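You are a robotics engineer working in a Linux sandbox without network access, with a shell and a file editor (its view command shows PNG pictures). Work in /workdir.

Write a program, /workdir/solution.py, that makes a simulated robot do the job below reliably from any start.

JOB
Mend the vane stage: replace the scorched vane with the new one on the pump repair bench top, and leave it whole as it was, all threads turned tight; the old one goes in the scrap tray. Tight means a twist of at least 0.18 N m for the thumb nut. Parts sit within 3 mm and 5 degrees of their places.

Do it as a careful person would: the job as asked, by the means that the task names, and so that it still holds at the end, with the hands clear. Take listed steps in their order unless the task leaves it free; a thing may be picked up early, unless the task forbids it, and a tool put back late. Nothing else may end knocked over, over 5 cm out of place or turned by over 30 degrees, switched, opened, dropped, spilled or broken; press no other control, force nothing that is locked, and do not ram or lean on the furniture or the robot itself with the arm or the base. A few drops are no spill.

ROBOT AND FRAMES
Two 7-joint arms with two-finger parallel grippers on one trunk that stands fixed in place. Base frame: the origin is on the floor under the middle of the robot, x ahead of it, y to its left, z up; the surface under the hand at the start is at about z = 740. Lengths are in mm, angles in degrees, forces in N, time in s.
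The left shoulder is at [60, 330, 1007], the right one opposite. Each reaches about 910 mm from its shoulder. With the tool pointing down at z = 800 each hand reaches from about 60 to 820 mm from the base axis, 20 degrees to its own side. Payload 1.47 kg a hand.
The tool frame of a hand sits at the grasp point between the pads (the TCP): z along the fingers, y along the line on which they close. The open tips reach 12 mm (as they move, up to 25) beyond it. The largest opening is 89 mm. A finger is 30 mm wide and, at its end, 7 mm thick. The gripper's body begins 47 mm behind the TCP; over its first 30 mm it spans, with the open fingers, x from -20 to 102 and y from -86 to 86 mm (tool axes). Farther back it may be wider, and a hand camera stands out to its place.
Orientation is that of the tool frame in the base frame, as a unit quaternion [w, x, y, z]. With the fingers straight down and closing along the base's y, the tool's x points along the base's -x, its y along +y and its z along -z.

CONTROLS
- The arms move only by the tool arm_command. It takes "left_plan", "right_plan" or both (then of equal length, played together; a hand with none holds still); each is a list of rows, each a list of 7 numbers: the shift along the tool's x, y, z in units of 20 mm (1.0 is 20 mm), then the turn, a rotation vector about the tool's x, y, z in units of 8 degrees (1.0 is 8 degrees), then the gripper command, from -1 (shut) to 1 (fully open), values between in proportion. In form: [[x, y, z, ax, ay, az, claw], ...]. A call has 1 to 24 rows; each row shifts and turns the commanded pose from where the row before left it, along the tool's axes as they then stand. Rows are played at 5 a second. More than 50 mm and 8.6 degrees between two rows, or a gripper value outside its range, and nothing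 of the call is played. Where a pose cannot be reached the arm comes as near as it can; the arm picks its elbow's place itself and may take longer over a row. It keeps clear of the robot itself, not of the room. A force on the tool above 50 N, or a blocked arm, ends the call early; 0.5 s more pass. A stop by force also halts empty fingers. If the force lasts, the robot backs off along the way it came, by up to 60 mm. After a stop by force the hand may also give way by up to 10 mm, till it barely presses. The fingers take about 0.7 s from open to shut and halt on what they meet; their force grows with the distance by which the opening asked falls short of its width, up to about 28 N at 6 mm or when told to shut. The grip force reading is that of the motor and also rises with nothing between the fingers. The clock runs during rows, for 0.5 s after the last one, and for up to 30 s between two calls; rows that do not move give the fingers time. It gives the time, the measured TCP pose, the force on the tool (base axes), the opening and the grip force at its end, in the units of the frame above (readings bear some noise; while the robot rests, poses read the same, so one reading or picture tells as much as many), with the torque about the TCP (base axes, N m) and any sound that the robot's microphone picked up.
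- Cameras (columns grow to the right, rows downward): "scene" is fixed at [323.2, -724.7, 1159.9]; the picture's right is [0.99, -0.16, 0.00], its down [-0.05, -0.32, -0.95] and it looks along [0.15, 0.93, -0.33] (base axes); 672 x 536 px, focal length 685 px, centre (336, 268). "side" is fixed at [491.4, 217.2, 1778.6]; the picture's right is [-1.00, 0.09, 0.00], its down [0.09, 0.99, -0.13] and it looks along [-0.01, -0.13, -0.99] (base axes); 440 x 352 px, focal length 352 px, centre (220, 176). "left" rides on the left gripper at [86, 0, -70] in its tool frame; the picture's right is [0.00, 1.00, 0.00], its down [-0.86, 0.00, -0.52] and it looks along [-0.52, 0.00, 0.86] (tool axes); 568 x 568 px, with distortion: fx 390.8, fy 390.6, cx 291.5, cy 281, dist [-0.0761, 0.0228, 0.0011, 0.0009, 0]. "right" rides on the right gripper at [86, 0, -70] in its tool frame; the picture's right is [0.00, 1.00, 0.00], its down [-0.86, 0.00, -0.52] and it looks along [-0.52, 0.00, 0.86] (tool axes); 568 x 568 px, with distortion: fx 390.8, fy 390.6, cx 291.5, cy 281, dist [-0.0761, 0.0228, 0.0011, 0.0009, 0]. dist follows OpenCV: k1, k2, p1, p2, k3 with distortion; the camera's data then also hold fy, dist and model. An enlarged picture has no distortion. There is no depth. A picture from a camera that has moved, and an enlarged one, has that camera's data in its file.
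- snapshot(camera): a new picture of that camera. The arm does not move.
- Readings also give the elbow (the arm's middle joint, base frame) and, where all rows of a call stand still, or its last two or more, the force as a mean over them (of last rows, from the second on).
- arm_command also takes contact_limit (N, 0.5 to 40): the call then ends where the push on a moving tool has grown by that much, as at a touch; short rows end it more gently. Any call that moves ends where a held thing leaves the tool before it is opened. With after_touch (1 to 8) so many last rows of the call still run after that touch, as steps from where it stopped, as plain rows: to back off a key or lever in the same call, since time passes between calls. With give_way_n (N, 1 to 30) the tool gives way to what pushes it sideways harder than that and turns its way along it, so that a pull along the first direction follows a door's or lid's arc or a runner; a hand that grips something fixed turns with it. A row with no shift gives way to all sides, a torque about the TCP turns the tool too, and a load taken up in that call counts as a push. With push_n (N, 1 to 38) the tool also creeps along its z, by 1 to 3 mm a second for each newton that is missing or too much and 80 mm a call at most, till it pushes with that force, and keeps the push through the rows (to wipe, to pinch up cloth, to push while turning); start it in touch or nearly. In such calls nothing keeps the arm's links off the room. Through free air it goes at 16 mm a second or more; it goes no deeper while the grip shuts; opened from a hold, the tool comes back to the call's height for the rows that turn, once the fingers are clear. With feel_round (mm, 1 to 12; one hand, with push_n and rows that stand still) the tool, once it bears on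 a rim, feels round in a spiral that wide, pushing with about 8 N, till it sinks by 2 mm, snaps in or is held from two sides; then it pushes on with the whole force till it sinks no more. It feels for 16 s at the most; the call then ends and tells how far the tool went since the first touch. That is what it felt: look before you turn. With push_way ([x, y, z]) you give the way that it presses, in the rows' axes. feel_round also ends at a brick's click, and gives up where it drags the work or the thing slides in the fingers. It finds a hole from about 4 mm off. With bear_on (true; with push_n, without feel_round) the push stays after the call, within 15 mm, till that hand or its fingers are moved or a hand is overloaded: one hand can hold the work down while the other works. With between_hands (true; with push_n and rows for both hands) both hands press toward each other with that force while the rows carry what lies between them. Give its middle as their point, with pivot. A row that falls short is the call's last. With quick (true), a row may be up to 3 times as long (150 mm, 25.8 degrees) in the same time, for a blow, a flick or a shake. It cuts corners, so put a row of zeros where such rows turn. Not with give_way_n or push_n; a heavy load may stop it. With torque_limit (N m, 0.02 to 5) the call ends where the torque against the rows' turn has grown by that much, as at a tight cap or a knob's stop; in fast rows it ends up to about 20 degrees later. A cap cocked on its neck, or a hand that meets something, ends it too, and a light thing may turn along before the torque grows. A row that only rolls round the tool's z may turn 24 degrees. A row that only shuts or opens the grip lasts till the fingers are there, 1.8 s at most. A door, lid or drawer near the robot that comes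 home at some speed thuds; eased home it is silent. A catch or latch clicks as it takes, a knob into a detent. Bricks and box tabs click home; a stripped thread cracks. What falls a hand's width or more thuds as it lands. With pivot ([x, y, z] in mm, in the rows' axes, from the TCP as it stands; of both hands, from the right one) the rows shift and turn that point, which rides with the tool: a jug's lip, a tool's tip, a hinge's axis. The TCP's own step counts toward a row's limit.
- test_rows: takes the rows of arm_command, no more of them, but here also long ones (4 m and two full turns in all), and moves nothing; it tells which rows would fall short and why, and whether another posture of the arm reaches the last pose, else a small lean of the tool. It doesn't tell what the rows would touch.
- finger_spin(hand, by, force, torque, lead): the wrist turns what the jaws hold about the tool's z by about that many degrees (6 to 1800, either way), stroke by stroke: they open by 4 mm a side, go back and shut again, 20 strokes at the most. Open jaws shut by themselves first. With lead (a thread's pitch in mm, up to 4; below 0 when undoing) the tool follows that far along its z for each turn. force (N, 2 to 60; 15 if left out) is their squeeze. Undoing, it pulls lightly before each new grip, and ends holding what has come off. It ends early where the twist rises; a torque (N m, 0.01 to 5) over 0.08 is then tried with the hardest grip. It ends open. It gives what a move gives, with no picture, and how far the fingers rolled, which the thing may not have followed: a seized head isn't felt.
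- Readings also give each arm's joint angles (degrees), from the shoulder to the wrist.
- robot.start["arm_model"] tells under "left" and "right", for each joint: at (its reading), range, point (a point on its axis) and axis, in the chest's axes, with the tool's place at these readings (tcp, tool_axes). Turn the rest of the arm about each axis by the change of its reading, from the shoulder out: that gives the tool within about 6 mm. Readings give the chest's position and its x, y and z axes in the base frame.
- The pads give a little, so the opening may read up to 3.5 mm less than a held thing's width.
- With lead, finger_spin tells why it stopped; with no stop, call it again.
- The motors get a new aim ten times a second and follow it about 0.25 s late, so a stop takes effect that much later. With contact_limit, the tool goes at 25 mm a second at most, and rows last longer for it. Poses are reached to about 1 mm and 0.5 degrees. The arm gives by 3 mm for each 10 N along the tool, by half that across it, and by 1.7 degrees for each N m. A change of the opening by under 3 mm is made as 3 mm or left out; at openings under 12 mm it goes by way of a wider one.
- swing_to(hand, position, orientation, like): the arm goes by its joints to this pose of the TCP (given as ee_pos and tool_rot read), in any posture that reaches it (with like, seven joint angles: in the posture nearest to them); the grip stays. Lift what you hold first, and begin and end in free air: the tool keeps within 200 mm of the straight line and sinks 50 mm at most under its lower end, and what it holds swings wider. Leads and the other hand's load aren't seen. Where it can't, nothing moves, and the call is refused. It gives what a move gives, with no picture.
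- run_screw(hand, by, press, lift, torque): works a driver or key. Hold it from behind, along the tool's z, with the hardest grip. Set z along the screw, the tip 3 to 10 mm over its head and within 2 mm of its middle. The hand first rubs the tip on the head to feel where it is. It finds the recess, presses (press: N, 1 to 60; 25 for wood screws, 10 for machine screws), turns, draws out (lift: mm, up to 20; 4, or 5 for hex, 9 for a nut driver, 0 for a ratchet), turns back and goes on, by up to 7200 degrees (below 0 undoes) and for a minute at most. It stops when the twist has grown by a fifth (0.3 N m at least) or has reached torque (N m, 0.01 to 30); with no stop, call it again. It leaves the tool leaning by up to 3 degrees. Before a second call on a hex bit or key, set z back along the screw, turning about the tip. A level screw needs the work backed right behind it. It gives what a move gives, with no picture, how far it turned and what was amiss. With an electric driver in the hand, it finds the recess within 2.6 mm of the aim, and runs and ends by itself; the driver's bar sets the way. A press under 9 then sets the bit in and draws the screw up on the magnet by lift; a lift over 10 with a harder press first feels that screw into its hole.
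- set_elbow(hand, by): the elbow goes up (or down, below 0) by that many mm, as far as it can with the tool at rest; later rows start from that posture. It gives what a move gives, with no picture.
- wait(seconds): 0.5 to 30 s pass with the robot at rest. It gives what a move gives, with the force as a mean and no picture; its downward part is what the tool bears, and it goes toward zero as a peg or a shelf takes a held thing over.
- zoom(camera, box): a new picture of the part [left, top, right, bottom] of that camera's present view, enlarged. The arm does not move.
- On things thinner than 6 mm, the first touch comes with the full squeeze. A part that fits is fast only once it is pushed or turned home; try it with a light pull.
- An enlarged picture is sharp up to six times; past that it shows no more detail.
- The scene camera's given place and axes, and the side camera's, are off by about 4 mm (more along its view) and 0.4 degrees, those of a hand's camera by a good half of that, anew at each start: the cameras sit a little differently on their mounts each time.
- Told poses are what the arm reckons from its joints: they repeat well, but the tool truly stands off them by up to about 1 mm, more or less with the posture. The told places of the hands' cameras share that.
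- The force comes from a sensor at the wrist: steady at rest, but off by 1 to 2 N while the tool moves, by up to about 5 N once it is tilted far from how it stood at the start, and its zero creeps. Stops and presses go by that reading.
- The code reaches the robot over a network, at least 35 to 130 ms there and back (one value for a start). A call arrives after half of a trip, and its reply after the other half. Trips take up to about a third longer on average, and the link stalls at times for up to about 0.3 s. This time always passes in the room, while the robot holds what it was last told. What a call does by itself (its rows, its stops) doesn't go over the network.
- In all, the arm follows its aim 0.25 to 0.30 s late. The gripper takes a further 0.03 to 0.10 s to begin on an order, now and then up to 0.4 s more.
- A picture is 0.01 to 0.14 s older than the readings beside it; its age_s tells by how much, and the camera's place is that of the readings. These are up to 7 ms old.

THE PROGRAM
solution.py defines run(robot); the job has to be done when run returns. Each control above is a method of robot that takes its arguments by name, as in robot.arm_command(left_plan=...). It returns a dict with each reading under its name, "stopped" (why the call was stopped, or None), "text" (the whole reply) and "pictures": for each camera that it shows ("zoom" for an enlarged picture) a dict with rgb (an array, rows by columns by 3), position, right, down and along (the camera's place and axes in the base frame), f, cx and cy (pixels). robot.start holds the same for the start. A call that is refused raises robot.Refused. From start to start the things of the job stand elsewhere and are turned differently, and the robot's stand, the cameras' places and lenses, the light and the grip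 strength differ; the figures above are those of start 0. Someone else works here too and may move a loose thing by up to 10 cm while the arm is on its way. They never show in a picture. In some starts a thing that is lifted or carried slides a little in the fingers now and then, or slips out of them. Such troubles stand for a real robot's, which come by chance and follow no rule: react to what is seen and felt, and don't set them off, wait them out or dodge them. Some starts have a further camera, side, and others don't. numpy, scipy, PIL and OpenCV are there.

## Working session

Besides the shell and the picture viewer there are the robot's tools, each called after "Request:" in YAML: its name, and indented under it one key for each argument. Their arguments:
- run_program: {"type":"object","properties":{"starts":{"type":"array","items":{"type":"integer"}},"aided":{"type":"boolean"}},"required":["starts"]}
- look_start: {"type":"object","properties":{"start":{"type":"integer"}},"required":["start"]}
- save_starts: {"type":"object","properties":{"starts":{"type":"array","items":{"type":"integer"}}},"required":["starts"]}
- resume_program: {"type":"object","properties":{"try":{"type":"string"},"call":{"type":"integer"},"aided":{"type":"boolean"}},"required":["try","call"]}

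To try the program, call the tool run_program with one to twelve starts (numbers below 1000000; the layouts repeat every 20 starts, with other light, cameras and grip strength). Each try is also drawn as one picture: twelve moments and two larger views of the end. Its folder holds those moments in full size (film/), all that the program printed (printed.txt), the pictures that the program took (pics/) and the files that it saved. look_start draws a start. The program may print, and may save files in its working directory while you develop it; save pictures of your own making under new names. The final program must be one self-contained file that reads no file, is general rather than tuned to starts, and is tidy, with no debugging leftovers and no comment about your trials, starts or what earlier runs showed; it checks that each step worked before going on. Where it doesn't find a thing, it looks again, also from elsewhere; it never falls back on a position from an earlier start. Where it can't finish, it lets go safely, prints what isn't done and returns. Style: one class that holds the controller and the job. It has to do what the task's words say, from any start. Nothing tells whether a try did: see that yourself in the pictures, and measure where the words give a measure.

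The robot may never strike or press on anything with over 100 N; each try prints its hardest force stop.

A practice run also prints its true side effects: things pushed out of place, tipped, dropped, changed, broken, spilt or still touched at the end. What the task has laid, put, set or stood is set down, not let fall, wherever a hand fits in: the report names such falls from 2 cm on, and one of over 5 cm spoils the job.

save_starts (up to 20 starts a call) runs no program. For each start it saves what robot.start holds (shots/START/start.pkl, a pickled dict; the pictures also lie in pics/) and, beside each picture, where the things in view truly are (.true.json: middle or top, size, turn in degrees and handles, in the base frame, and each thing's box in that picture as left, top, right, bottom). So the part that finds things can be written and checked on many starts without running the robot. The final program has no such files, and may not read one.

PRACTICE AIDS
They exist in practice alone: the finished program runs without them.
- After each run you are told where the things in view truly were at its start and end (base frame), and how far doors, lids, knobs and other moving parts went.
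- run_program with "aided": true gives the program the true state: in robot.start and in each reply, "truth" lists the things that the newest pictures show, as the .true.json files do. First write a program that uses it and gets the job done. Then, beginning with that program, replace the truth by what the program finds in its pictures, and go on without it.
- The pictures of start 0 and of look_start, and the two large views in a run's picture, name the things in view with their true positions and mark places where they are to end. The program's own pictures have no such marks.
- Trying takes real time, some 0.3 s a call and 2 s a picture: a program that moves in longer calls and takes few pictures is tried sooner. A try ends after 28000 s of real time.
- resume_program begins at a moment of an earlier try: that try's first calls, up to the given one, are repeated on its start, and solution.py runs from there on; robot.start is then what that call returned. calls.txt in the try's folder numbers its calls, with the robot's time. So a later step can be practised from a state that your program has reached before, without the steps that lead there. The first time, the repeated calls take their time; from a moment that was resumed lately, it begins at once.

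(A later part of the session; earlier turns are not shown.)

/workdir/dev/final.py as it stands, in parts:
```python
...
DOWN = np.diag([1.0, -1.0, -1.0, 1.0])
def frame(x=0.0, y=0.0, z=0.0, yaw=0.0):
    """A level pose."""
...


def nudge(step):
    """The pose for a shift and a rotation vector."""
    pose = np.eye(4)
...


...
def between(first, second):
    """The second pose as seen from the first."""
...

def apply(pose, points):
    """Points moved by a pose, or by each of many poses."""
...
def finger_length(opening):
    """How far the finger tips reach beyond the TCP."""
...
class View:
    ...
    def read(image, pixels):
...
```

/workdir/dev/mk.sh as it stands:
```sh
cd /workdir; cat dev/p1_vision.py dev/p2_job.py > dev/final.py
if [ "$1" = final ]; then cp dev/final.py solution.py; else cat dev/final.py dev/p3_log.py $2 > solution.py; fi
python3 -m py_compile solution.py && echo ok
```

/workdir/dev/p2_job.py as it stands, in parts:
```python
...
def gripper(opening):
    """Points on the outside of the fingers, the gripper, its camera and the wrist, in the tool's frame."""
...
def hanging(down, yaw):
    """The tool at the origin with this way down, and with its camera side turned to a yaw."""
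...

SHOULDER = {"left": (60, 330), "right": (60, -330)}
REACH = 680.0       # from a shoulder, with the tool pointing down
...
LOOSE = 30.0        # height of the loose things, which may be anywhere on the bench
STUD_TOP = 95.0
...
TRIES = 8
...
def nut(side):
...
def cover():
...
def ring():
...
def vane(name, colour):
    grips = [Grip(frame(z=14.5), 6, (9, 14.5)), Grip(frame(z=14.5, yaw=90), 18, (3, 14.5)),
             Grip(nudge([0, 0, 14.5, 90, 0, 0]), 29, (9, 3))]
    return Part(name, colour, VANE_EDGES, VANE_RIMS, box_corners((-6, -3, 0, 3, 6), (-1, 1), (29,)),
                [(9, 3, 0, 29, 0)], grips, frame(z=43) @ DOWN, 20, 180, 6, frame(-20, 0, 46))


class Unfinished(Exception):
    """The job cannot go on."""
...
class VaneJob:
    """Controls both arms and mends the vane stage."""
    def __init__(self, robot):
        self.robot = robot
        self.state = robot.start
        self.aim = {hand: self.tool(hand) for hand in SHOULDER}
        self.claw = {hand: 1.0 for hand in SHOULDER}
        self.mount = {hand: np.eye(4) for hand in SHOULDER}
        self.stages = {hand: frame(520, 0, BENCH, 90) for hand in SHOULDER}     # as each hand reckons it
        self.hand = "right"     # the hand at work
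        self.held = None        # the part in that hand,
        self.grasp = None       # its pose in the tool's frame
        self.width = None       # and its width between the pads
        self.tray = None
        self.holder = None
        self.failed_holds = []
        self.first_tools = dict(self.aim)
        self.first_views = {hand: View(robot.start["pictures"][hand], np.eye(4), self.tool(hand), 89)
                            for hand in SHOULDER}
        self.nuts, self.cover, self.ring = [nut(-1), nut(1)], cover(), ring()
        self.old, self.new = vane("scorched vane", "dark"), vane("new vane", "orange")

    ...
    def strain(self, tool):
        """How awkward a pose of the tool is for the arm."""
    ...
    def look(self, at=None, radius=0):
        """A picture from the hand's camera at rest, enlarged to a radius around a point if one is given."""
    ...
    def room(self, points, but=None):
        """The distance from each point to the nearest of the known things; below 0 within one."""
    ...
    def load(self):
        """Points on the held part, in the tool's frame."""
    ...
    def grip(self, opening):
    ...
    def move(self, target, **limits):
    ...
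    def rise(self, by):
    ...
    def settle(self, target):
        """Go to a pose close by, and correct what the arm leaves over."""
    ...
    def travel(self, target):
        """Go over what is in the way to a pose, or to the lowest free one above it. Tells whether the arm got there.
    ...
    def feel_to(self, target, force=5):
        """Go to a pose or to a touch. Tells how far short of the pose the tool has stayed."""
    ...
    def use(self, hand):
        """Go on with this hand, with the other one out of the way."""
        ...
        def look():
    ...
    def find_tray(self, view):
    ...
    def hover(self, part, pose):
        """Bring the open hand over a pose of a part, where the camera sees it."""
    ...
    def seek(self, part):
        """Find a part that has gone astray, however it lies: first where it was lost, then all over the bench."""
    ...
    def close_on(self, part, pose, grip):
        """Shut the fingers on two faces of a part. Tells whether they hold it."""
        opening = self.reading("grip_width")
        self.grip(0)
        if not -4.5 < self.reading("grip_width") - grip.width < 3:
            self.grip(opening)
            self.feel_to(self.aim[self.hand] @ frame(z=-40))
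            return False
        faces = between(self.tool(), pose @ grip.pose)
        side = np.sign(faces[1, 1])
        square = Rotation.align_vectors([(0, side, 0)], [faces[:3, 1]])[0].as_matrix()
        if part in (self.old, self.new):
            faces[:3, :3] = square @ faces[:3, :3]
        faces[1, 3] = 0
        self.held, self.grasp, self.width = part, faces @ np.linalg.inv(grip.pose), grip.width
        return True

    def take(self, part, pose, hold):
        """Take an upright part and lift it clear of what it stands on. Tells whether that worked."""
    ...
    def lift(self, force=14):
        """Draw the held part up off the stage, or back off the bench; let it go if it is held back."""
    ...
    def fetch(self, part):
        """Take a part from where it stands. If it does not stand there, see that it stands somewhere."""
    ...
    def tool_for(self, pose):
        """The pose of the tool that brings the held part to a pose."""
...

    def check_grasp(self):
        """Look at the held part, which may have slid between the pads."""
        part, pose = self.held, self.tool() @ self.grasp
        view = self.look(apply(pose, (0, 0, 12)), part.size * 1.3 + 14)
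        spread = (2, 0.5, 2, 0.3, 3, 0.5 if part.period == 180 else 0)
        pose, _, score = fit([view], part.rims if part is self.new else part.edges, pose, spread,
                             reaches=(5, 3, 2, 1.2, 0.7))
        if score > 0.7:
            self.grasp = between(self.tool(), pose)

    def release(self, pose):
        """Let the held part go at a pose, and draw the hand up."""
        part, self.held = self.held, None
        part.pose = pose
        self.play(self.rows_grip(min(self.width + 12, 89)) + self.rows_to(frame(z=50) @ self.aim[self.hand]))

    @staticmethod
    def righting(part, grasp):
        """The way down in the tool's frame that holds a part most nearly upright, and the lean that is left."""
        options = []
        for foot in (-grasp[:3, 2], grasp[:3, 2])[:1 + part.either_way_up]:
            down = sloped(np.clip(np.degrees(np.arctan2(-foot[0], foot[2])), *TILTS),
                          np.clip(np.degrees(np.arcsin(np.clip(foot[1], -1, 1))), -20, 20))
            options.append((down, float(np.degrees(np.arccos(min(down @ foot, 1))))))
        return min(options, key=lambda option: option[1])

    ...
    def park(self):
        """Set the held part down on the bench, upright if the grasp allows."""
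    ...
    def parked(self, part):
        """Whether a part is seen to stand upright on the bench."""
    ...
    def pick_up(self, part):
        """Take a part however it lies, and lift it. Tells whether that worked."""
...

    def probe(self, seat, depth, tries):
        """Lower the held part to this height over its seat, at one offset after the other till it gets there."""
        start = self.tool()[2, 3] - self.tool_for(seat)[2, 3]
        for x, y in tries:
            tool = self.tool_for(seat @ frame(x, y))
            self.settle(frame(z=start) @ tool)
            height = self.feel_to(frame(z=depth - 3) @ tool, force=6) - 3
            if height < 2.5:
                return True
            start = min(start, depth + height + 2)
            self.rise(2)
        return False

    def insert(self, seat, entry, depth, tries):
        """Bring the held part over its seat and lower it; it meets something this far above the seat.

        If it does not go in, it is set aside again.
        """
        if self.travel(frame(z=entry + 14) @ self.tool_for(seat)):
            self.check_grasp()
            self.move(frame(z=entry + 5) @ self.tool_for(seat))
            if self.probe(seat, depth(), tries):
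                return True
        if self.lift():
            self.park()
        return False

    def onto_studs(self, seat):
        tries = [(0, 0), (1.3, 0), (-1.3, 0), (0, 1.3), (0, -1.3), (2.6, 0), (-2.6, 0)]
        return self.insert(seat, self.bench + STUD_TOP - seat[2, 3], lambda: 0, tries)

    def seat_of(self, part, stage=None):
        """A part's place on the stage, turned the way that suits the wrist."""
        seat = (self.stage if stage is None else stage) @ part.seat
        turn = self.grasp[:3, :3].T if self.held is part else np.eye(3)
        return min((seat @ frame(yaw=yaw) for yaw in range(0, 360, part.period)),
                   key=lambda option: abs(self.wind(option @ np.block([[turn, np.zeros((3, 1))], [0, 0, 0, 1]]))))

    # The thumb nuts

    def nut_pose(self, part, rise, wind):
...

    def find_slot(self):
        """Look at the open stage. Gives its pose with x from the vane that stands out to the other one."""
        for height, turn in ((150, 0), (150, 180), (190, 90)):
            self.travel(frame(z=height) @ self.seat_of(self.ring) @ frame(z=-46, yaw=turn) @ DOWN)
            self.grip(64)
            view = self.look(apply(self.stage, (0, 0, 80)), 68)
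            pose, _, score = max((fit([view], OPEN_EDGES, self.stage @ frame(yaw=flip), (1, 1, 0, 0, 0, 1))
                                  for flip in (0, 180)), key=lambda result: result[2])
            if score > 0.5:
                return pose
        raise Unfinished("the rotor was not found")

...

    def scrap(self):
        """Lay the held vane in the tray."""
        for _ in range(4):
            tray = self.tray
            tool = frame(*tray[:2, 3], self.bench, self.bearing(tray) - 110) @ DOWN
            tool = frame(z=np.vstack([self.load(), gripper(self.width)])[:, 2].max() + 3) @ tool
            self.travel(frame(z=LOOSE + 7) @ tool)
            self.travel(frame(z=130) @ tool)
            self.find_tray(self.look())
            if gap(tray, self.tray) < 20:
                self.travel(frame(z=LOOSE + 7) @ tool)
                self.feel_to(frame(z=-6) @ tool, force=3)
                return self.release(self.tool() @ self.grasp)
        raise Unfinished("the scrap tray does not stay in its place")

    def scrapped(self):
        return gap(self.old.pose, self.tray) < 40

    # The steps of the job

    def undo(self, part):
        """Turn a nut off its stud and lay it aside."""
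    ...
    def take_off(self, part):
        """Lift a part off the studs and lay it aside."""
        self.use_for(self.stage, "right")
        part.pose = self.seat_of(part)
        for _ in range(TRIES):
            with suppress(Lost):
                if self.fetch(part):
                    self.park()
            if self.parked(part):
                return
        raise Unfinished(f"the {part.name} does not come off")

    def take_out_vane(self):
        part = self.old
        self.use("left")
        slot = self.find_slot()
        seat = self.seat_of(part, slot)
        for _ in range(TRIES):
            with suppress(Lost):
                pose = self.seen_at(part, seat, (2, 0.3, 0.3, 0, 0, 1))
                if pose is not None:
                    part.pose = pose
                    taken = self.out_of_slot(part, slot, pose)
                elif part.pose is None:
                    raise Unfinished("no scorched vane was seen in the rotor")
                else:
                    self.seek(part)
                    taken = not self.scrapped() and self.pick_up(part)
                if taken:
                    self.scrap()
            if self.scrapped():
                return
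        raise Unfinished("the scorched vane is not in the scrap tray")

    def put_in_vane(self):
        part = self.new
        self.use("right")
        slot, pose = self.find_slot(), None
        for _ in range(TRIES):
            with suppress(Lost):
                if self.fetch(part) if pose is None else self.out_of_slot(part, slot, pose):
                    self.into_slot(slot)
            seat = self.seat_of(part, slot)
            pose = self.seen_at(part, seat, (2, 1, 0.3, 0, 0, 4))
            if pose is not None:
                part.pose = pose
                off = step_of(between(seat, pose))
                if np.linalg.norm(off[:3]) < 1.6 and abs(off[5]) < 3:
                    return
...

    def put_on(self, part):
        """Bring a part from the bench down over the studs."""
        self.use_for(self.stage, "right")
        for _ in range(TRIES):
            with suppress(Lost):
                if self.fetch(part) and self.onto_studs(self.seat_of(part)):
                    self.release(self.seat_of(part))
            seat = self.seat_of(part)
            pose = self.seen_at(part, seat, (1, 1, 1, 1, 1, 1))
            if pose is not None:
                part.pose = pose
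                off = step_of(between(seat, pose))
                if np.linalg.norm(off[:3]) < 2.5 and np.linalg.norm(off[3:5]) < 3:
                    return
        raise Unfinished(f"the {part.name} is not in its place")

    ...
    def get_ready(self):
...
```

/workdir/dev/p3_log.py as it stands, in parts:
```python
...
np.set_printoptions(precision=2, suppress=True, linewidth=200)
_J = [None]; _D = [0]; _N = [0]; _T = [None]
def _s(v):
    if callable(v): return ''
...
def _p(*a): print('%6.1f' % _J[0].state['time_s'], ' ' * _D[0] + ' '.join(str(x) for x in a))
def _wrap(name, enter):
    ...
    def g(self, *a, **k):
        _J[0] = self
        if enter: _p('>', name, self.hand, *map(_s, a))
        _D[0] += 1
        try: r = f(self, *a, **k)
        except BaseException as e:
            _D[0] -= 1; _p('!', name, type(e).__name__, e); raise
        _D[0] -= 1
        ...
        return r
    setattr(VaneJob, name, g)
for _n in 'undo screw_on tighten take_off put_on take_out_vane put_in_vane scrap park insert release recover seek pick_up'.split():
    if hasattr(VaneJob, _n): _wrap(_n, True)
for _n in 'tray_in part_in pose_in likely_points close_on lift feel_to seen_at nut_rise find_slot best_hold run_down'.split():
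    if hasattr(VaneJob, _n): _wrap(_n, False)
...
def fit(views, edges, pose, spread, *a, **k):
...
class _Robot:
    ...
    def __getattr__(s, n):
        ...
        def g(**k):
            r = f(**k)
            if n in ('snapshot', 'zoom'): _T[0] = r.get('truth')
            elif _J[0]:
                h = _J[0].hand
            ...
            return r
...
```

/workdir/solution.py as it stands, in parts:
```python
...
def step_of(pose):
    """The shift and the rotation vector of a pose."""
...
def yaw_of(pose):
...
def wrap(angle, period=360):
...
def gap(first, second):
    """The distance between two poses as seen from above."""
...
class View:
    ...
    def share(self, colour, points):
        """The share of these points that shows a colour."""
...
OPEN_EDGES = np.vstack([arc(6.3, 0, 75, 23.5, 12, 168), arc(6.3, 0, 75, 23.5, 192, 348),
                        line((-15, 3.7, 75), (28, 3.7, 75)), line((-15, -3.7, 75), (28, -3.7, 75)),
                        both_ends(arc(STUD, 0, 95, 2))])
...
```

```bash
cd /workdir; python3 - <<'E'
import json,glob
for s in range(20):
    T={}
    for f in glob.glob(f'shots/{s}/pics/*.true.json'):
        d=json.load(open(f)); d=d if isinstance(d,list) else d.get('things',d)
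        for t in d:
            if 'centre' in t: T[t['name']]=t['centre']
    print(s,T.get('stator ring',[0])[:2],'tray',T.get('scrap tray',[0])[:2],end=' | ')
E
echo; head -5 runs/020_start0/calls.txt; grep -n " 29[67]\.[0-9]" runs/020_start0/calls.txt | cut -c1-150| head; sed -n 1,14p runs/020_start0/log.txt | cut -c1-170
```

```text
0 [446.0, 50.0] tray [547.0, 359.0] | 1 [546.0, 50.0] tray [476.0, 346.0] | 2 [446.0, 50.0] tray [391.0, 334.0] | 3 [496.0, 0.0] tray [486.0, 325.0] | 4 [546.0, -100.0] tray [573.0, 181.0] | 5 [496.0, -100.0] tray [539.0, 199.0] | 6 [496.0, -50.0] tray [620.0, 261.0] | 7 [596.0, 50.0] tray [556.0, 280.0] | 8 [496.0, -50.0] tray [522.0, 239.0] | 9 [546.0, -100.0] tray [568.0, 200.0] | 10 [496.0, 0.0] tray [575.0, 281.0] | 11 [496.0, -50.0] tray [543.0, 270.0] | 12 [446.0, 50.0] tray [471.0, 275.0] | 13 [446.0, 0.0] tray [484.0, 239.0] | 14 [446.0, 50.0] tray [624.0, 248.0] | 15 [496.0, 50.0] tray [438.0, 266.0] | 16 [596.0, 0.0] tray [628.0, 274.0] | 17 [446.0, 100.0] tray [609.0, 316.0] | 18 [446.0, -50.0] tray [474.0, 169.0] | 19 [446.0, 50.0] tray [610.0, 315.0] | 
1 1.9 s arm_command
2 4.5 s arm_command
3 7.2 s arm_command
4 8.3 s wait
5 8.4 s zoom
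166:166 296.2 s arm_command
167:167 297.3 s wait
168:168 297.4 s zoom
  12.7 feel_to <444.5 51.5 851.5 y-125.9> = 12.14 at <444.7 51.2 863.6 y-125.9> F [-0.2, -0.1, 1.2] w 0.0
  27.1 fit (v1,v2,v3,v4,v5,v6) <446.1 50.5 739.2 y90.2> d [-1.06 -1.64  0.    0.    0.    0.28] q0.87 mount [-2.83  0.62 -1.7  -0.18  0.29 -0.13]
  27.1 tray_in v-1 <496.1 300.5 739.2 y0.0> = <543.2 358.1 739.2 y56.7>
  42.8 feel_to <447.9 49.4 854.4 y134.4> = 9.94 at <447.7 48.3 864.3 y134.7 t0.3,-0.2> F [0.3, -0.4, 0.9] w 0.0
  57.1 fit (v7,v8,v9,v10,v11,v12) <447.0 50.6 739.9 y89.9> d [1.2  0.87 0.   0.   0.   0.27] q0.95 mount [-0.68 -1.01 -0.99  0.08  0.31 -0.22]
  63.1 part_in v13 new vane <507.0 -199.4 743.9 y0.0> 150 = <507.4 -199.1 743.8 y91.7>
  63.1 > undo right thumb nut
  67.0  nut_rise thumb nut = 0.23
  77.4  feel_to <446.9 0.6 850.6 y-78.5> = 0.58 at <447.0 0.1 851.2 y-78.6> F [0.3, 0.0, -0.2] w 35.6
 140.8  close_on thumb nut <446.9 0.6 828.9 y159.5> grip25 = True at <446.7 0.5 858.0 y159.6 t-0.2,-0.3> F [-1.2, -2.8, -0.1] w 24.8
 141.8   feel_to <446.9 0.6 865.2 y159.5> 6 = -1.25 at <446.5 1.0 866.5 y159.3> F [-0.3, -0.2, -0.6] w 24.8
 141.8  lift = True
 141.8  > park right
 148.3   feel_to <401.9 -99.2 765.0 y159.5 t-0.2,-0.3> = 3.21 at <401.6 -99.0 768.2 y159.3 t-0.2,-0.3> F [-0.1, 0.2, 0.1] w 24.8
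```

```bash
cd /workdir; python3 - <<'E'
s=open('dev/p2_job.py').read()
def rep(a,b,n=1):
    global s
    assert s.count(a)==n,(a,s.count(a))
    s=s.replace(a,b)
def between_(a,b,new):
    global s
    i=s.index(a); j=s.index(b,i); s=s[:i]+new+s[j:]

rep('''SHOULDER = {''','''def corner_hold(x, z, yaw, pitch):
    """The pose of a pitched tool that has the lowest corner of its shut pads at this place."""
    return frame(x, 0, z, yaw) @ DOWN @ nudge([0, 0, 0, 0, pitch, 0]) @ frame(15, 0, -finger_length(6))


# Upright fingers jam between the rotor and the stud, so a vane is held with a corner of the pads.
VANE_HOLDS = (corner_hold(-7.5, 22.4, 0, 33), corner_hold(-3.7, 22.2, 180, 45))
SHOULDER = {''')
rep('''frame(z=43) @ DOWN, 20, 180, 6, frame(-20, 0, 46))''','''VANE_HOLDS[0], 20, 180, 6, frame(-21.4, 0, 46))''')
rep('''        self.mount = {hand: np.eye(4) for hand in SHOULDER}
''','''        self.mount = {hand: np.eye(4) for hand in SHOULDER}
        self.pad_offset = dict.fromkeys(SHOULDER, 0.0)      # of the middle between the pads, along the tool's y
''')
rep("faces[1, 3] = 0\n","faces[1, 3] = self.pad_offset[self.hand]\n")
between_("    def check_grasp","    @staticmethod\n    def righting",'''    def check_grasp(self):
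        """Look at a part that is held upright, which may have slid between the pads."""
        part, pose = self.held, self.tool() @ self.grasp
        view = self.look(apply(pose, (0, 0, 12)), part.size * 1.3 + 14)
        spread = (2, 0.5, 2, 0.3, 3, 0.5 if part.period == 180 else 0)
        pose, _, score = fit([view], part.edges, pose, spread, reaches=(5, 3, 2, 1.2, 0.7))
        if score > 0.7:
            self.grasp = between(self.tool(), pose)
            self.pad_offset[self.hand] = apply(self.grasp, (0, 0, part.hold[2, 3] - 15))[1]

    def release(self, pose):
        """Let the held part go at a pose, and draw the hand up."""
        part, self.held = self.held, None
        part.pose = pose
        self.grip(min(self.width + 12, 89))
        self.rise(50)

''')
between_("    def insert(self","    def seat_of",'''    def onto_studs(self, seat):
        """Bring the held part down over the studs. If it does not go on, it is set aside again."""
        entry = frame(z=self.bench + STUD_TOP - seat[2, 3]) @ seat
        if self.travel(frame(z=14) @ self.tool_for(entry)):
            self.check_grasp()
            self.move(frame(z=5) @ self.tool_for(entry))
            if self.probe(seat, [(0, 0), (1.3, 0), (-1.3, 0), (0, 1.3), (0, -1.3), (2.6, 0), (-2.6, 0)]):
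                return True
        if self.lift():
            self.park()
        return False

''')
between_("    def probe(self","    def onto_studs",'''    def probe(self, seat, tries, force=6):
        """Lower the held part on to its seat, at one offset after the other till it gets there."""
        start = self.tool()[2, 3] - self.tool_for(seat)[2, 3]
        for x, y in tries:
            tool = self.tool_for(seat @ frame(x, y))
            self.settle(frame(z=start) @ tool)
            height = self.feel_to(frame(z=-3) @ tool, force) - 3
            if height < 2.5:
                return True
            start = min(start, height + 2)
            self.rise(2)
        return False

''')
open('dev/p2_job.py','w').write(s)

s=open('dev/p3_log.py').read()
rep("_T = [None]\n","_T = [None]; _C = [0]\n")
rep('''        if enter: _p(''','''        if enter and _D[0] == 0 and name in 'undo screw_on take_off put_on take_out_vane put_in_vane'.split():
            pickle.dump({k: v for k, v in self.__dict__.items() if k not in ('robot', 'state') and not callable(v)}, open('s%04d_%s.pkl' % (_C[0], name), 'wb'))
        if enter: _p(''')
rep("            r = f(**k)\n","            r = f(**k); _C[0] += 1\n")
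rep("park insert release","park onto_studs into_slot release")
s+='''def _resume(robot, path):
    class U(pickle.Unpickler):
        def find_class(s, m, n): return globals()[n] if n in ('Part', 'Grip', 'View') else super().find_class(m, n)
    job = VaneJob.__new__(VaneJob); job.__dict__.update(U(open(path, 'rb')).load()); job.robot = robot; job.state = robot.start; _J[0] = job
    _C[0] = int(path.split('/')[-1][1:5])
    for p, q in zip((*job.nuts, job.cover, job.ring, job.old, job.new), (nut(-1), nut(1), cover(), ring(), vane("scorched vane", "dark"), vane("new vane", "orange"))):
        p.__dict__.update({k: v for k, v in q.__dict__.items() if k != 'pose'})
    return job
'''
open('dev/p3_log.py','w').write(s)
E
cat > dev/e4.py <<'E'

def _run(robot):
    job = VaneJob(robot); _J[0] = job
    job.get_ready()
    for p in job.nuts: job.undo(p)
    job.take_off(job.cover); job.take_off(job.ring)
    pickle.dump({k: v for k, v in job.__dict__.items() if k not in ('robot', 'state') and not callable(v)}, open('s%04d_open.pkl' % _C[0], 'wb'))
E
python3 - <<'E'
s=open('/workdir/dev/p2_job.py').read()
s=s.replace('''                if self.fetch(part):
                    self.park()
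            if self.parked(part):''','''                if self.fetch(part):
                    self.check_grasp()
                    self.park()
            if self.parked(part):''')
open('/workdir/dev/p2_job.py','w').write(s)
E
sh dev/mk.sh dev dev/e4.py
```

```text
ok
```

Request:
run_program:
  starts: [7,17,18,9]
  aided: true

```text
start 7: the program ran to its end; ended at 65 s after 51 calls; force stops 0; side effects: none; picture: runs/021_start7/film.png
truly, at the start (base frame, mm): vane middle [656.0, -200.0, 758.0], turned -90.0 degrees; stator ring middle [596.0, 50.0, 801.0], turned -90.0 degrees; end cover middle [596.0, 50.0, 828.0], turned -90.0 degrees; thumb nut middle [596.0, 100.0, 830.0], turned -90.0 degrees; thumb nut middle [596.0, 0.0, 830.0], turned -90.0 degrees; scrap top [556.0, 280.0, 744.0], turned -63.0 degrees; scrap tray middle [556.0, 280.0, 752.0], turned -63.0 degrees
truly, at the end (base frame, mm): vane middle [656.0, -200.0, 758.0], turned -90.0 degrees; stator ring middle [596.0, 50.0, 801.0], turned -90.0 degrees; end cover middle [596.0, 50.0, 828.0], turned -90.0 degrees; thumb nut middle [596.0, 100.0, 830.0], turned -90.0 degrees; thumb nut middle [596.0, 0.0, 830.0], turned -90.0 degrees; scrap top [556.0, 280.0, 744.0], turned -63.0 degrees; scrap tray middle [556.0, 280.0, 752.0], turned -63.0 degrees; vane stage leaflet middle [884.0, 96.0, 873.0], turned -80.0 degrees; parts bin middle [906.0, -450.0, 802.0], turned -88.0 degrees
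_pickle.PicklingError: Can't pickle <class '<run_path>.View'>: import of module '<run_path>' failed
end t 65.1 real 37

start 17: the program ran to its end; ended at 63 s after 51 calls; force stops 0; side effects: none; picture: runs/021_start17/film.png
truly, at the start (base frame, mm): vane middle [506.0, -150.0, 758.0], turned -90.0 degrees; stator ring middle [446.0, 100.0, 801.0], turned -90.0 degrees; end cover middle [446.0, 100.0, 828.0], turned -90.0 degrees; thumb nut middle [446.0, 150.0, 830.0], turned -90.0 degrees; thumb nut middle [446.0, 50.0, 830.0], turned -90.0 degrees; scrap top [609.0, 316.0, 744.0], turned -88.0 degrees; scrap tray middle [609.0, 316.0, 752.0], turned -88.0 degrees; vane stage leaflet middle [718.0, -6.0, 873.0], turned -95.0 degrees
truly, at the end (base frame, mm): vane middle [506.0, -150.0, 758.0], turned -90.0 degrees; stator ring middle [446.0, 100.0, 801.0], turned -90.0 degrees; end cover middle [446.0, 100.0, 828.0], turned -90.0 degrees; thumb nut middle [446.0, 150.0, 830.0], turned -90.0 degrees; thumb nut middle [446.0, 50.0, 830.0], turned -90.0 degrees; scrap top [609.0, 316.0, 744.0], turned -88.0 degrees; vane stage leaflet middle [718.0, -6.0, 873.0], turned -95.0 degrees; scrap tray middle [609.0, 316.0, 752.0], turned -88.0 degrees; parts bin middle [756.0, -400.0, 802.0], turned -88.0 degrees
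_pickle.PicklingError: Can't pickle <class '<run_path>.View'>: import of module '<run_path>' failed
end t 62.5 real 38

start 18: the program ran to its end; ended at 65 s after 51 calls; force stops 0; side effects: none; picture: runs/021_start18/film.png
truly, at the start (base frame, mm): vane middle [506.0, -300.0, 758.0], turned -90.0 degrees; stator ring middle [446.0, -50.0, 801.0], turned -90.0 degrees; end cover middle [446.0, -50.0, 828.0], turned -90.0 degrees; thumb nut middle [446.0, 0.0, 830.0], turned -90.0 degrees; thumb nut middle [446.0, -100.0, 830.0], turned -90.0 degrees; scrap top [474.0, 169.0, 744.0], turned -99.0 degrees; scrap tray middle [474.0, 169.0, 752.0], turned -99.0 degrees; vane stage leaflet middle [692.0, -138.0, 873.0], turned -103.0 degrees
truly, at the end (base frame, mm): vane middle [506.0, -300.0, 758.0], turned -90.0 degrees; stator ring middle [446.0, -50.0, 801.0], turned -90.0 degrees; end cover middle [446.0, -50.0, 828.0], turned -90.0 degrees; thumb nut middle [446.0, 0.0, 830.0], turned -90.0 degrees; thumb nut middle [446.0, -100.0, 830.0], turned -90.0 degrees; scrap top [474.0, 169.0, 744.0], turned -99.0 degrees; vane stage leaflet middle [692.0, -138.0, 873.0], turned -103.0 degrees; scrap tray middle [474.0, 169.0, 752.0], turned -99.0 degrees; parts bin middle [756.0, -550.0, 802.0], turned -88.0 degrees; ring binder middle [736.0, 490.0, 899.0], turned -90.0 degrees
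_pickle.PicklingError: Can't pickle <class '<run_path>.View'>: import of module '<run_path>' failed
end t 64.5 real 39

start 9: the program ran to its end; ended at 63 s after 51 calls; force stops 0; side effects: none; picture: runs/021_start9/film.png
truly, at the start (base frame, mm): vane middle [606.0, -350.0, 758.0], turned -90.0 degrees; stator ring middle [546.0, -100.0, 801.0], turned -90.0 degrees; end cover middle [546.0, -100.0, 828.0], turned -90.0 degrees; thumb nut middle [546.0, -50.0, 830.0], turned -90.0 degrees; thumb nut middle [546.0, -150.0, 830.0], turned -90.0 degrees; scrap top [568.0, 200.0, 744.0], turned -100.0 degrees; scrap tray middle [568.0, 200.0, 752.0], turned -100.0 degrees; vane stage leaflet middle [756.0, -170.0, 873.0], turned -91.0 degrees
truly, at the end (base frame, mm): vane middle [606.0, -350.0, 758.0], turned -90.0 degrees; stator ring middle [546.0, -100.0, 801.0], turned -90.0 degrees; end cover middle [546.0, -100.0, 828.0], turned -90.0 degrees; thumb nut middle [546.0, -50.0, 830.0], turned -90.0 degrees; thumb nut middle [546.0, -150.0, 830.0], turned -90.0 degrees; scrap top [568.0, 200.0, 744.0], turned -100.0 degrees; vane stage leaflet middle [756.0, -170.0, 873.0], turned -91.0 degrees; scrap tray middle [568.0, 200.0, 752.0], turned -100.0 degrees; parts bin middle [856.0, -600.0, 802.0], turned -88.0 degrees
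_pickle.PicklingError: Can't pickle <class '<run_path>.View'>: import of module '<run_path>' failed
end t 63.2 real 38
```

```bash
cd /workdir; python3 - <<'E'
s=open('dev/p2_job.py').read()
def rep(a,b,n=1):
    global s
    assert s.count(a)==n,(a,s.count(a))
    s=s.replace(a,b)
def between_(a,b,new):
    global s
    i=s.index(a); j=s.index(b,i); s=s[:i]+new+s[j:]
between_("    def find_slot","    def scrap(self",'''    def slot_in(self, view, guesses):
        """The open stage in a picture, with x from the slot to the sound vane; or None."""
        pose, _, score = max((fit([view], OPEN_EDGES, guess, (1, 1, 0, 0, 0, 1)) for guess in guesses),
                             key=lambda result: result[2])
        return pose if score > 0.5 else None

    def find_slot(self, part):
        """Look at the open stage, and choose the hold on a vane that suits this arm. Gives the vane's seat."""
        middle, slot = apply(self.stage, (0, 0, 80)), None
        for height, turn in ((150, 0), (150, 180), (190, 90)):
            if slot is None:
                self.travel(frame(z=height - 46) @ self.seat_of(self.ring) @ frame(yaw=turn) @ DOWN)
                self.grip(64)
                slot = self.slot_in(self.look(middle, 68), (self.stage, self.stage @ frame(yaw=180)))
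        if slot is None:
            raise Unfinished("the rotor was not found")
        part.hold = min(VANE_HOLDS, key=lambda hold: self.strain(slot @ part.seat @ hold))
        self.hover(part, slot @ part.seat)
        closer = self.slot_in(self.look(middle, 68), [slot])
        return (slot if closer is None else closer) @ part.seat

    def vane_at(self, part, seat):
        """Hover over the slot. Gives the pose of a vane that stands in it or just before it, else None."""
        self.hover(part, seat)
        view = self.look(apply(seat, (0, 0, 25)), 30)
        fits = [fit([view], part.edges, seat @ frame(x), (2, 1, 0, 0, 0, 4)) for x in (0, -4, -8, -12)]
        pose, _, score = max(fits, key=lambda result: result[2])
        return pose if score > 0.6 and view.share(part.colour, apply(pose, part.face)) > 0.6 else None

    def into_slot(self, seat):
        """Lower the held vane into its slot. If it does not go in, it is set aside again."""
        tries = [(0, 0), (0, 0.9), (0, -0.9), (-1, 0), (-1, 1.8), (-1, -1.8)]
        if self.travel(frame(z=36) @ self.tool_for(seat)) and self.probe(seat, tries, force=3):
            self.release(seat)
        elif self.lift():
            self.park()

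''')
between_("    def take_out_vane","    def put_on(",'''    def take_out_vane(self):
        part = self.old
        self.use("left")
        part.pose = seat = self.find_slot(part)
        for _ in range(TRIES):
            with suppress(Lost):
                pose = self.vane_at(part, seat)
                if pose is not None:
                    part.pose = pose
                    taken = self.take(part, pose, part.hold)
                else:
                    self.seek(part)
                    taken = not self.scrapped() and self.pick_up(part)
                if taken:
                    self.scrap()
            if self.scrapped():
                return
        raise Unfinished("the scorched vane is not in the scrap tray")

    def put_in_vane(self):
        part = self.new
        self.use("right")
        seat, pose = self.find_slot(part), None
        for _ in range(TRIES):
            with suppress(Lost):
                if self.fetch(part) if pose is None else self.take(part, pose, part.hold):
                    self.into_slot(seat)
            pose = self.vane_at(part, seat)
            if pose is not None:
                part.pose = pose
                off = step_of(between(seat, pose))
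                if np.linalg.norm(off[:3]) < 1.3 and abs(off[5]) < 3:
                    return
        raise Unfinished("the new vane is not in its slot")

''')
between_("    def scrap(self","    def scrapped",'''    def scrap(self):
        """Stand the held vane in the tray, as upright as the grasp allows."""
        down, _ = self.righting(self.held, self.grasp)
        lowest = (np.vstack([self.load(), gripper(self.width)]) @ down).max()
        for _ in range(4):
            tray = self.tray
            tools = [hanging(down, yaw) for yaw in range(0, 360, 15)]
            tools = [frame(*(tray[:2, 3] - apply(tool @ self.grasp, self.held.middle)[:2]), self.bench + 4 + lowest)
                     @ tool for tool in tools]
            tool = min(tools, key=lambda option: self.strain(option) - self.room(apply(option, gripper(20))).min()
                       + 0.03 * abs(wrap(yaw_of(option) - yaw_of(self.aim[self.hand]))))
            self.travel(frame(z=LOOSE + 7) @ tool)
            self.travel(frame(z=110) @ tool)
            self.find_tray(self.look())
            if gap(tray, self.tray) < 20:
                self.travel(frame(z=LOOSE + 7) @ tool)
                self.feel_to(frame(z=-8) @ tool, force=3)
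                return self.release(self.tool() @ self.grasp)
        raise Unfinished("the scrap tray does not stay in its place")

''')
open('dev/p2_job.py','w').write(s)

s=open('dev/p3_log.py').read()
between_("            pickle.dump({k: v for k, v in self.__dict__","        if enter: _p(","            _dump(self, name)\n")
rep("seen_at nut_rise","seen_at vane_at nut_rise")
i=s.index("def _resume"); s=s[:i]+'''def _parts(j): return (*j.nuts, j.cover, j.ring, j.old, j.new)
def _dump(j, name):
    d = {k: v for k, v in j.__dict__.items() if k in 'aim claw mount pad_offset stages hand tray holder first_tools'.split()}
    d['_views'] = {h: v.__dict__ for h, v in j.first_views.items()}; d['_poses'] = [p.pose for p in _parts(j)]
    pickle.dump(d, open('s%04d_%s.pkl' % (_C[0], name), 'wb'))
def _resume(robot, path):
    import glob
    path = glob.glob('/workdir/runs/' + path + '*')[0]; d = pickle.load(open(path, 'rb'))
    start = robot.start; robot.start = dict(start, pictures={h: dict(rgb=v['rgb'], f=1, cx=0, cy=0, right=(1,0,0), down=(0,1,0), along=(0,0,1), position=(0,0,0)) for h, v in d['_views'].items()})
    job = VaneJob(robot); _J[0] = job; _C[0] = int(path.split('/')[-1][1:5])
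    for h, v in d.pop('_views').items(): job.first_views[h].__dict__.update(v)
    for p, q in zip(_parts(job), d.pop('_poses')): p.pose = q
    job.__dict__.update(d)
    return job
'''
open('dev/p3_log.py','w').write(s)
E
cat > dev/e4.py <<'E'

def _run(robot):
    global VERB
    job = VaneJob(robot); _J[0] = job
    job.get_ready()
    for p in job.nuts: job.undo(p)
    job.take_off(job.cover); job.take_off(job.ring)
    job.take_out_vane(); job.put_in_vane()
E
sh dev/mk.sh dev dev/e4.py; cat > /tmp/tt.py <<'E'
import sys; sys.path.insert(0,'/workdir')
import solution as S, pickle, os
os.chdir('/tmp')
class R: start=pickle.load(open('/workdir/shots/0/start.pkl','rb'))
j=S.VaneJob(R); S._dump(j,'x'); print([S.step_of(h).round(1) for h in S.VANE_HOLDS])
E
python3 /tmp/tt.py
```

```text
ok
[array([ -8.4,   0. ,  51.4, 172.6,   0. ,  51.1]), array([   3.2,   -0. ,   50.3,   -0. , -135. ,   -0. ])]
```

Request:
run_program:
  starts: [7,17,18,9]
  aided: true

```text
start 7: the program ran to its end; ended at 430 s after 268 calls; force stops 0; side effects: none; picture: runs/022_start7/film.png
truly, at the start (base frame, mm): vane middle [656.0, -200.0, 758.0], turned -90.0 degrees; stator ring middle [596.0, 50.0, 801.0], turned -90.0 degrees; end cover middle [596.0, 50.0, 828.0], turned -90.0 degrees; thumb nut middle [596.0, 100.0, 830.0], turned -90.0 degrees; thumb nut middle [596.0, 0.0, 830.0], turned -90.0 degrees; scrap top [556.0, 280.0, 744.0], turned -63.0 degrees; scrap tray middle [556.0, 280.0, 752.0], turned -63.0 degrees
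truly, at the end (base frame, mm): vane middle [596.0, 28.0, 800.0], turned -90.0 degrees; vane middle [596.0, 71.0, 800.0], turned -90.0 degrees; stator ring middle [416.0, 185.0, 755.0], turned -90.0 degrees; end cover middle [447.0, 5.0, 752.0], turned -90.0 degrees; thumb nut middle [477.0, 111.0, 747.0], turned 126.0 degrees; thumb nut middle [566.0, -101.0, 747.0], turned -1.0 degrees; scorched vane middle [554.0, 278.0, 758.0], turned -91.0 degrees; scrap top [556.0, 280.0, 744.0], turned -63.0 degrees; vane stage leaflet middle [884.0, 96.0, 873.0], turned -80.0 degrees; scrap tray middle [556.0, 280.0, 752.0], turned -63.0 degrees

end t 429.6 real 204

start 17: the program ran to its end; ended at 340 s after 216 calls; force stops 0; side effects: none; picture: runs/022_start17/film.png
truly, at the start (base frame, mm): vane middle [506.0, -150.0, 758.0], turned -90.0 degrees; stator ring middle [446.0, 100.0, 801.0], turned -90.0 degrees; end cover middle [446.0, 100.0, 828.0], turned -90.0 degrees; thumb nut middle [446.0, 150.0, 830.0], turned -90.0 degrees; thumb nut middle [446.0, 50.0, 830.0], turned -90.0 degrees; scrap top [609.0, 316.0, 744.0], turned -88.0 degrees; scrap tray middle [609.0, 316.0, 752.0], turned -88.0 degrees; vane stage leaflet middle [718.0, -6.0, 873.0], turned -95.0 degrees
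truly, at the end (base frame, mm): vane middle [506.0, -150.0, 758.0], turned -90.0 degrees; stator ring middle [341.0, 250.0, 755.0], turned -120.0 degrees; end cover middle [296.0, 70.0, 752.0], turned -90.0 degrees; thumb nut middle [353.0, 155.0, 747.0], turned 105.0 degrees; thumb nut middle [416.0, -49.0, 747.0], turned 130.0 degrees; scrap top [609.0, 316.0, 744.0], turned -88.0 degrees; scrap tray middle [609.0, 316.0, 752.0], turned -88.0 degrees; vane stage leaflet middle [718.0, -6.0, 873.0], turned -95.0 degrees
 234.2  ! park Lost 
 340.1  ! find_slot Unfinished the rotor was not found
 340.1 ! take_out_vane Unfinished the rotor was not found
end t 340.1 real 172

start 18: the program ran to its end; ended at 396 s after 245 calls; force stops 0; side effects: none; picture: runs/022_start18/film.png
truly, at the start (base frame, mm): vane middle [506.0, -300.0, 758.0], turned -90.0 degrees; stator ring middle [446.0, -50.0, 801.0], turned -90.0 degrees; end cover middle [446.0, -50.0, 828.0], turned -90.0 degrees; thumb nut middle [446.0, 0.0, 830.0], turned -90.0 degrees; thumb nut middle [446.0, -100.0, 830.0], turned -90.0 degrees; scrap top [474.0, 169.0, 744.0], turned -99.0 degrees; scrap tray middle [474.0, 169.0, 752.0], turned -99.0 degrees; vane stage leaflet middle [692.0, -138.0, 873.0], turned -103.0 degrees
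truly, at the end (base frame, mm): vane middle [447.0, -71.0, 800.0], turned -90.0 degrees; vane middle [446.0, -29.0, 800.0], turned -90.0 degrees; stator ring middle [326.0, 100.0, 755.0], turned -120.0 degrees; end cover middle [296.0, -124.0, 752.0], turned -90.0 degrees; thumb nut middle [325.0, -5.0, 747.0], turned 126.0 degrees; thumb nut middle [415.0, -199.0, 747.0], turned 93.0 degrees; scorched vane middle [470.0, 169.0, 758.0], turned -90.0 degrees; scrap top [474.0, 169.0, 744.0], turned -99.0 degrees; vane stage leaflet middle [692.0, -138.0, 873.0], turned -103.0 degrees; scrap tray middle [474.0, 169.0, 752.0], turned -99.0 degrees

end t 395.7 real 194

start 9: the program ran to its end; ended at 611 s after 399 calls; force stops 0; side effects: none; picture: runs/022_start9/film.png
truly, at the start (base frame, mm): vane middle [606.0, -350.0, 758.0], turned -90.0 degrees; stator ring middle [546.0, -100.0, 801.0], turned -90.0 degrees; end cover middle [546.0, -100.0, 828.0], turned -90.0 degrees; thumb nut middle [546.0, -50.0, 830.0], turned -90.0 degrees; thumb nut middle [546.0, -150.0, 830.0], turned -90.0 degrees; scrap top [568.0, 200.0, 744.0], turned -100.0 degrees; scrap tray middle [568.0, 200.0, 752.0], turned -100.0 degrees; vane stage leaflet middle [756.0, -170.0, 873.0], turned -91.0 degrees
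truly, at the end (base frame, mm): vane middle [546.0, -121.0, 800.0], turned -90.0 degrees; vane middle [546.0, -79.0, 800.0], turned -90.0 degrees; stator ring middle [516.0, -265.0, 755.0], turned -168.0 degrees; end cover middle [396.0, -54.0, 752.0], turned -86.0 degrees; thumb nut middle [516.0, 50.0, 747.0], turned 133.0 degrees; thumb nut middle [425.0, -175.0, 747.0], turned -95.0 degrees; scorched vane middle [559.0, 199.0, 758.0], turned -90.0 degrees; scrap top [568.0, 200.0, 744.0], turned -100.0 degrees; vane stage leaflet middle [756.0, -170.0, 873.0], turned -91.0 degrees; scrap tray middle [568.0, 200.0, 752.0], turned -100.0 degrees
 151.4  ! park Lost 
 388.5   ! feel_to Lost 
 388.5  ! lift Lost 
 447.1   ! park Lost 
end t 610.5 real 297
```

```bash
cd /workdir; for s in 7 18; do awk '/> take_out_vane/{f=1} f' runs/022_start$s/log.txt | cut -c1-150 | head -40; done; awk '$1>=228' runs/022_start17/log.txt | cut -c1-170 | head -40
```

```text
 334.8 > take_out_vane right
 349.3  find_slot scorched vane = <596.5 28.7 785.9 y90.1>
 351.4  vane_at scorched vane <596.5 28.7 785.9 y90.1> = <595.9 29.0 785.9 y91.3>
 358.0  feel_to <595.9 32.2 836.2 y-88.7 t0.9,-40.5> = -0.51 at <595.1 31.9 835.7 y-89.1 t0.9,-40.5> F [-0.1, 0.1, -0.1] w 20.5
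 360.9  close_on scorched vane <595.9 29.0 785.9 y91.3> grip6 = True at <596.0 31.9 836.5 y-89.0 t0.8,-40.6> F [-0.1, -0.8, 1.1] w 6.1
 362.8   feel_to <595.9 32.2 869.3 y-88.7 t0.9,-40.5> 14 = 0.11 at <595.8 32.6 869.2 y-89.1 t0.9,-40.5> F [-0.1, 0.1, -0.2] w 6.1
 362.8  lift = True
 362.8  > scrap left
 367.9   TRUE scorched vane [ -0.4  -3.1 -36. ] -91.0 1 [854.0, 883.0]
 367.9   tray_in v28 <553.2 277.1 739.9 y-62.7> = None
 376.4   TRUE scorched vane [ -2.1 -23.5 -27.7] 83.0 45 [946.0, 980.0]
 376.4   tray_in v29 <553.2 277.1 739.9 y-62.7> = <555.8 279.3 739.9 y-62.6>
 387.3   feel_to <553.2 280.0 786.3 y-90.0 t-0.0,-40.6> = 8.41 at <554.6 280.4 794.7 y-90.3 t-0.1,-40.4> F [-0.3, 0.1, 0.4] w 6.1
 387.3   > release left <554.7 277.7 744.1 y89.8>
 389.3 > put_in_vane left
 402.2  find_slot new vane = <595.5 27.1 786.0 y90.1>
 405.6  part_in v32 new vane <654.8 -200.4 743.9 y90.6> 15 = <655.5 -201.2 743.8 y90.2>
 411.7  feel_to <655.5 -209.6 795.2 y90.2 t-0.1,31.2> = 0.40 at <655.8 -209.4 795.6 y90.2 t-0.1,31.2> F [0.2, -0.3, 0.1] w 20.1
 413.7  close_on new vane <655.5 -201.2 743.8 y90.2> grip6 = True at <655.7 -209.4 795.8 y90.2 t-0.1,31.2> F [0.1, -0.4, 0.0] w 6.1
 416.0   feel_to <655.5 -232.1 829.8 y90.2 t-0.1,31.2> 14 = -0.58 at <655.3 -232.8 830.0 y90.2 t-0.1,31.2> F [-0.1, -0.1, -0.4] w 6.1
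 416.0  lift = True
 416.0  > into_slot right <595.5 27.1 786.0 y90.1>
 424.4   feel_to <595.8 18.9 835.0 y90.1 t-0.1,31.2> 3 = 2.65 at <596.0 18.9 837.6 y90.2 t-0.1,31.2> F [-0.2, -0.5, 0.3] w 6.1
 424.4   > release right <595.5 27.1 786.0 y90.1>
 429.6  vane_at new vane <595.5 27.1 786.0 y90.1> = <595.7 27.0 786.0 y89.6>
 301.2 > take_out_vane right
 315.7  find_slot scorched vane = <446.0 -71.9 786.0 y90.1>
 317.8  vane_at scorched vane <446.0 -71.9 786.0 y90.1> = <445.9 -71.3 786.0 y91.2>
 323.6  feel_to <445.8 -68.1 836.3 y-88.8 t0.9,-40.5> = 0.67 at <445.6 -68.2 837.0 y-88.6 t0.8,-40.5> F [-0.2, -0.4, 0.4] w 19.4
 325.9  close_on scorched vane <445.9 -71.3 786.0 y91.2> grip6 = True at <445.5 -68.1 836.8 y-88.6 t0.8,-40.5> F [-0.4, -0.4, 0.4] w 6.1
 327.9   feel_to <445.8 -68.1 869.6 y-88.8 t0.9,-40.5> 14 = 0.30 at <445.5 -67.6 869.3 y-88.5 t0.9,-40.5> F [-0.2, -0.6, 0.2] w 6.1
 327.9  lift = True
 327.9  > scrap left
 332.9   TRUE scorched vane [  0.2  -3.5 -36.2] -91.0 1 [854.0, 883.0]
 332.9   tray_in v27 <471.2 168.9 740.0 y81.0> = None
 341.1   TRUE scorched vane [ -9.  -22.1 -27.8] 68.0 45 [946.0, 979.0]
 341.1   tray_in v28 <471.2 168.9 740.0 y81.0> = <473.8 168.5 740.0 y81.1>
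 351.8   feel_to <471.2 172.1 786.6 y-90.0 t-0.0,-40.5> = 8.11 at <470.5 171.9 794.7 y-89.5 t0.0,-40.5> F [-0.3, -0.1, 1.0] w 6.1
 351.8   > release left <470.3 168.7 743.9 y90.3>
 353.9 > put_in_vane left
 365.6  find_slot new vane = <444.7 -71.3 786.0 y89.9>
 369.1  part_in v31 new vane <503.3 -298.4 743.9 y90.0> 15 = <505.0 -299.6 744.0 y90.4>
 375.4  feel_to <505.0 -308.0 795.3 y90.4 t-0.2,31.2> = -0.41 at <504.3 -307.7 794.9 y90.3 t-0.1,31.4> F [-0.2, -0.8, 0.2] w 20.5
 380.1  close_on new vane <505.0 -299.6 744.0 y90.4> grip6 = True at <505.8 -308.0 796.1 y90.4 t-0.1,31.4> F [-0.4, -0.6, 2.4] w 6.1
 382.4   feel_to <505.2 -330.4 829.9 y90.4 t-0.2,31.2> 14 = -0.12 at <505.1 -329.6 830.6 y90.4 t-0.1,31.4> F [-0.5, -0.6, 0.2] w 6.1
 382.4  lift = True
 382.4  > into_slot right <444.7 -71.3 786.0 y89.9>
 390.5   feel_to <445.9 -79.7 835.1 y89.9 t0.0,31.4> 3 = 3.06 at <446.1 -79.5 838.2 y89.8 t-0.0,31.3> F [-0.6, -1.2, 0.6] w 6.1
 390.5   > release right <444.7 -71.3 786.0 y89.9>
 395.7  vane_at new vane <444.7 -71.3 786.0 y89.9> = <445.4 -71.2 786.0 y89.3>
 231.1  close_on thumb nut <445.4 150.8 828.8 y170.3> grip25 = True at <445.7 150.6 857.7 y170.5> F [1.5, -2.0, 0.0] w 25.1
 232.1   feel_to <445.4 150.8 865.0 y170.3> 6 = -0.90 at <444.7 151.7 865.8 y170.2> F [-0.1, 0.0, -0.7] w 25.1
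 232.1  lift = True
 232.1  > park right
 232.1   # stopped in row 4 (right hand): the held thing left  F [-0.4, 0.1, 0.3] w 0.0 [378.3, 147.8, 860.0] J [42.4, 26.9, 16.3, 100.2, -9.3, 53.9, -107.7]
 234.2  ! park Lost 
 237.9  nut_rise thumb nut = None
 237.9  > recover right thumb nut
 237.9   > seek right thumb nut
 254.5    likely_points (v18,v19,v20,v21) thumb nut [378.   147.94 831.1 ] = ([357.   156.94 745.8 ],[411.   -38.06 777.8 ],[396.   156.94 809.8 ])
 273.1    pose_in (v22,v23,v24,v25) thumb nut [357.   156.94 745.8 ] = <352.6 155.7 739.8 y29.6>
 277.2  part_in v26 thumb nut <352.6 155.7 739.8 y29.6> 15 = <352.5 155.9 740.1 y0.0>
 277.2 > take_off right end cover
 282.1  part_in v27 end cover <445.3 100.8 815.8 y89.9> 15 = <445.3 100.8 815.7 y89.9>
 287.0  feel_to <445.3 100.8 850.7 y89.9> = -0.34 at <444.7 101.0 850.3 y89.8> F [-0.2, 0.1, 0.2] w 43.7
 289.3  close_on end cover <445.3 100.8 815.7 y89.9> grip25 = True at <445.0 101.1 850.8 y89.8> F [0.6, 0.0, 0.2] w 25.8
 290.2   feel_to <445.3 100.8 858.7 y89.9> 14 = 0.26 at <445.0 100.8 858.4 y89.8> F [-0.1, 0.3, -1.4] w 25.8
 290.2  lift = True
 291.3  TRUE end cover [ -0.1  -0.8 -23.4] -90.0 0 [823.0, 847.0]
 291.3  fit (v28) <444.6 100.6 823.0 y90.0 t0.1,0.4> d [ 0.1   0.3  -0.21  0.04  0.52  0.06] q0.87
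 291.3  > park right
 298.2   feel_to <295.7 70.7 771.1 y89.9 t0.0,0.7> = 3.85 at <295.6 71.1 774.9 y90.0 t0.0,0.8> F [-0.3, -0.4, 1.3] w 25.8
 298.2   > release right <295.2 71.3 739.8 y90.1>
 303.1  part_in v29 end cover <295.2 71.3 739.8 y90.1> 15 = <295.2 71.2 739.5 y90.1>
 303.1 > take_off right stator ring
 306.4  part_in v30 stator ring <445.3 100.8 785.8 y89.9> 15 = <445.4 100.9 786.1 y89.9>
 311.4  feel_to <445.4 100.9 812.1 y89.9> = 0.24 at <445.4 100.7 812.3 y89.7> F [-0.2, 0.2, 0.4] w 88.9
 313.8  close_on stator ring <445.4 100.9 786.1 y89.9> grip78 = True at <445.3 100.4 811.9 y89.7> F [-1.1, -0.3, 0.7] w 77.9
 315.7   feel_to <445.4 100.9 844.9 y89.9> 14 = -0.49 at <445.3 100.1 845.4 y89.7> F [-0.2, 0.1, -2.2] w 77.9
 315.7  lift = True
 316.8  TRUE stator ring [  0.7  -1.1 -10.9] -90.0 0 [819.0, 849.0]
 316.8  fit (v31) <444.9 100.3 818.9 y89.9> d [-0.33  0.02 -0.69  0.09 -0.    0.05] q0.93
 316.8  > park right
 324.3   feel_to <340.5 250.5 761.8 y59.9 t0.0,-0.3> = 3.98 at <340.8 250.5 765.8 y60.0 t0.0,-0.5> F [-0.2, -0.1, -1.5] w 77.9
 324.3   > release right <340.6 250.8 739.8 y60.3>
 328.4  part_in v32 stator ring <340.6 250.8 739.8 y60.3> 15 = <340.1 250.7 740.1 y60.2>
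 328.4 > take_out_vane right
 329.8  TRAVEL SHORT <340.6 250.8 875.8 y60.3> at <340.7 250.2 839.7 y60.0 t0.2,0.3> J [61.2, 41.4, 4.1, 79.1, -3.3, 59.4, 6.0]
 330.6  TRAVEL SHORT <370.0 -340.0 1059.8 y110.0> at <340.7 249.0 841.0 y60.0> J [61.2, 41.1, 4.1, 79.4, -3.3, 59.5, 5.9]
 331.4   TRAVEL SHORT <446.0 99.4 890.1 y-90.1> at <370.7 340.5 1059.8 y-110.0> J [91.3, -74.3, -44.6, 125.8, -47.3, 113.4, -57.0]
```

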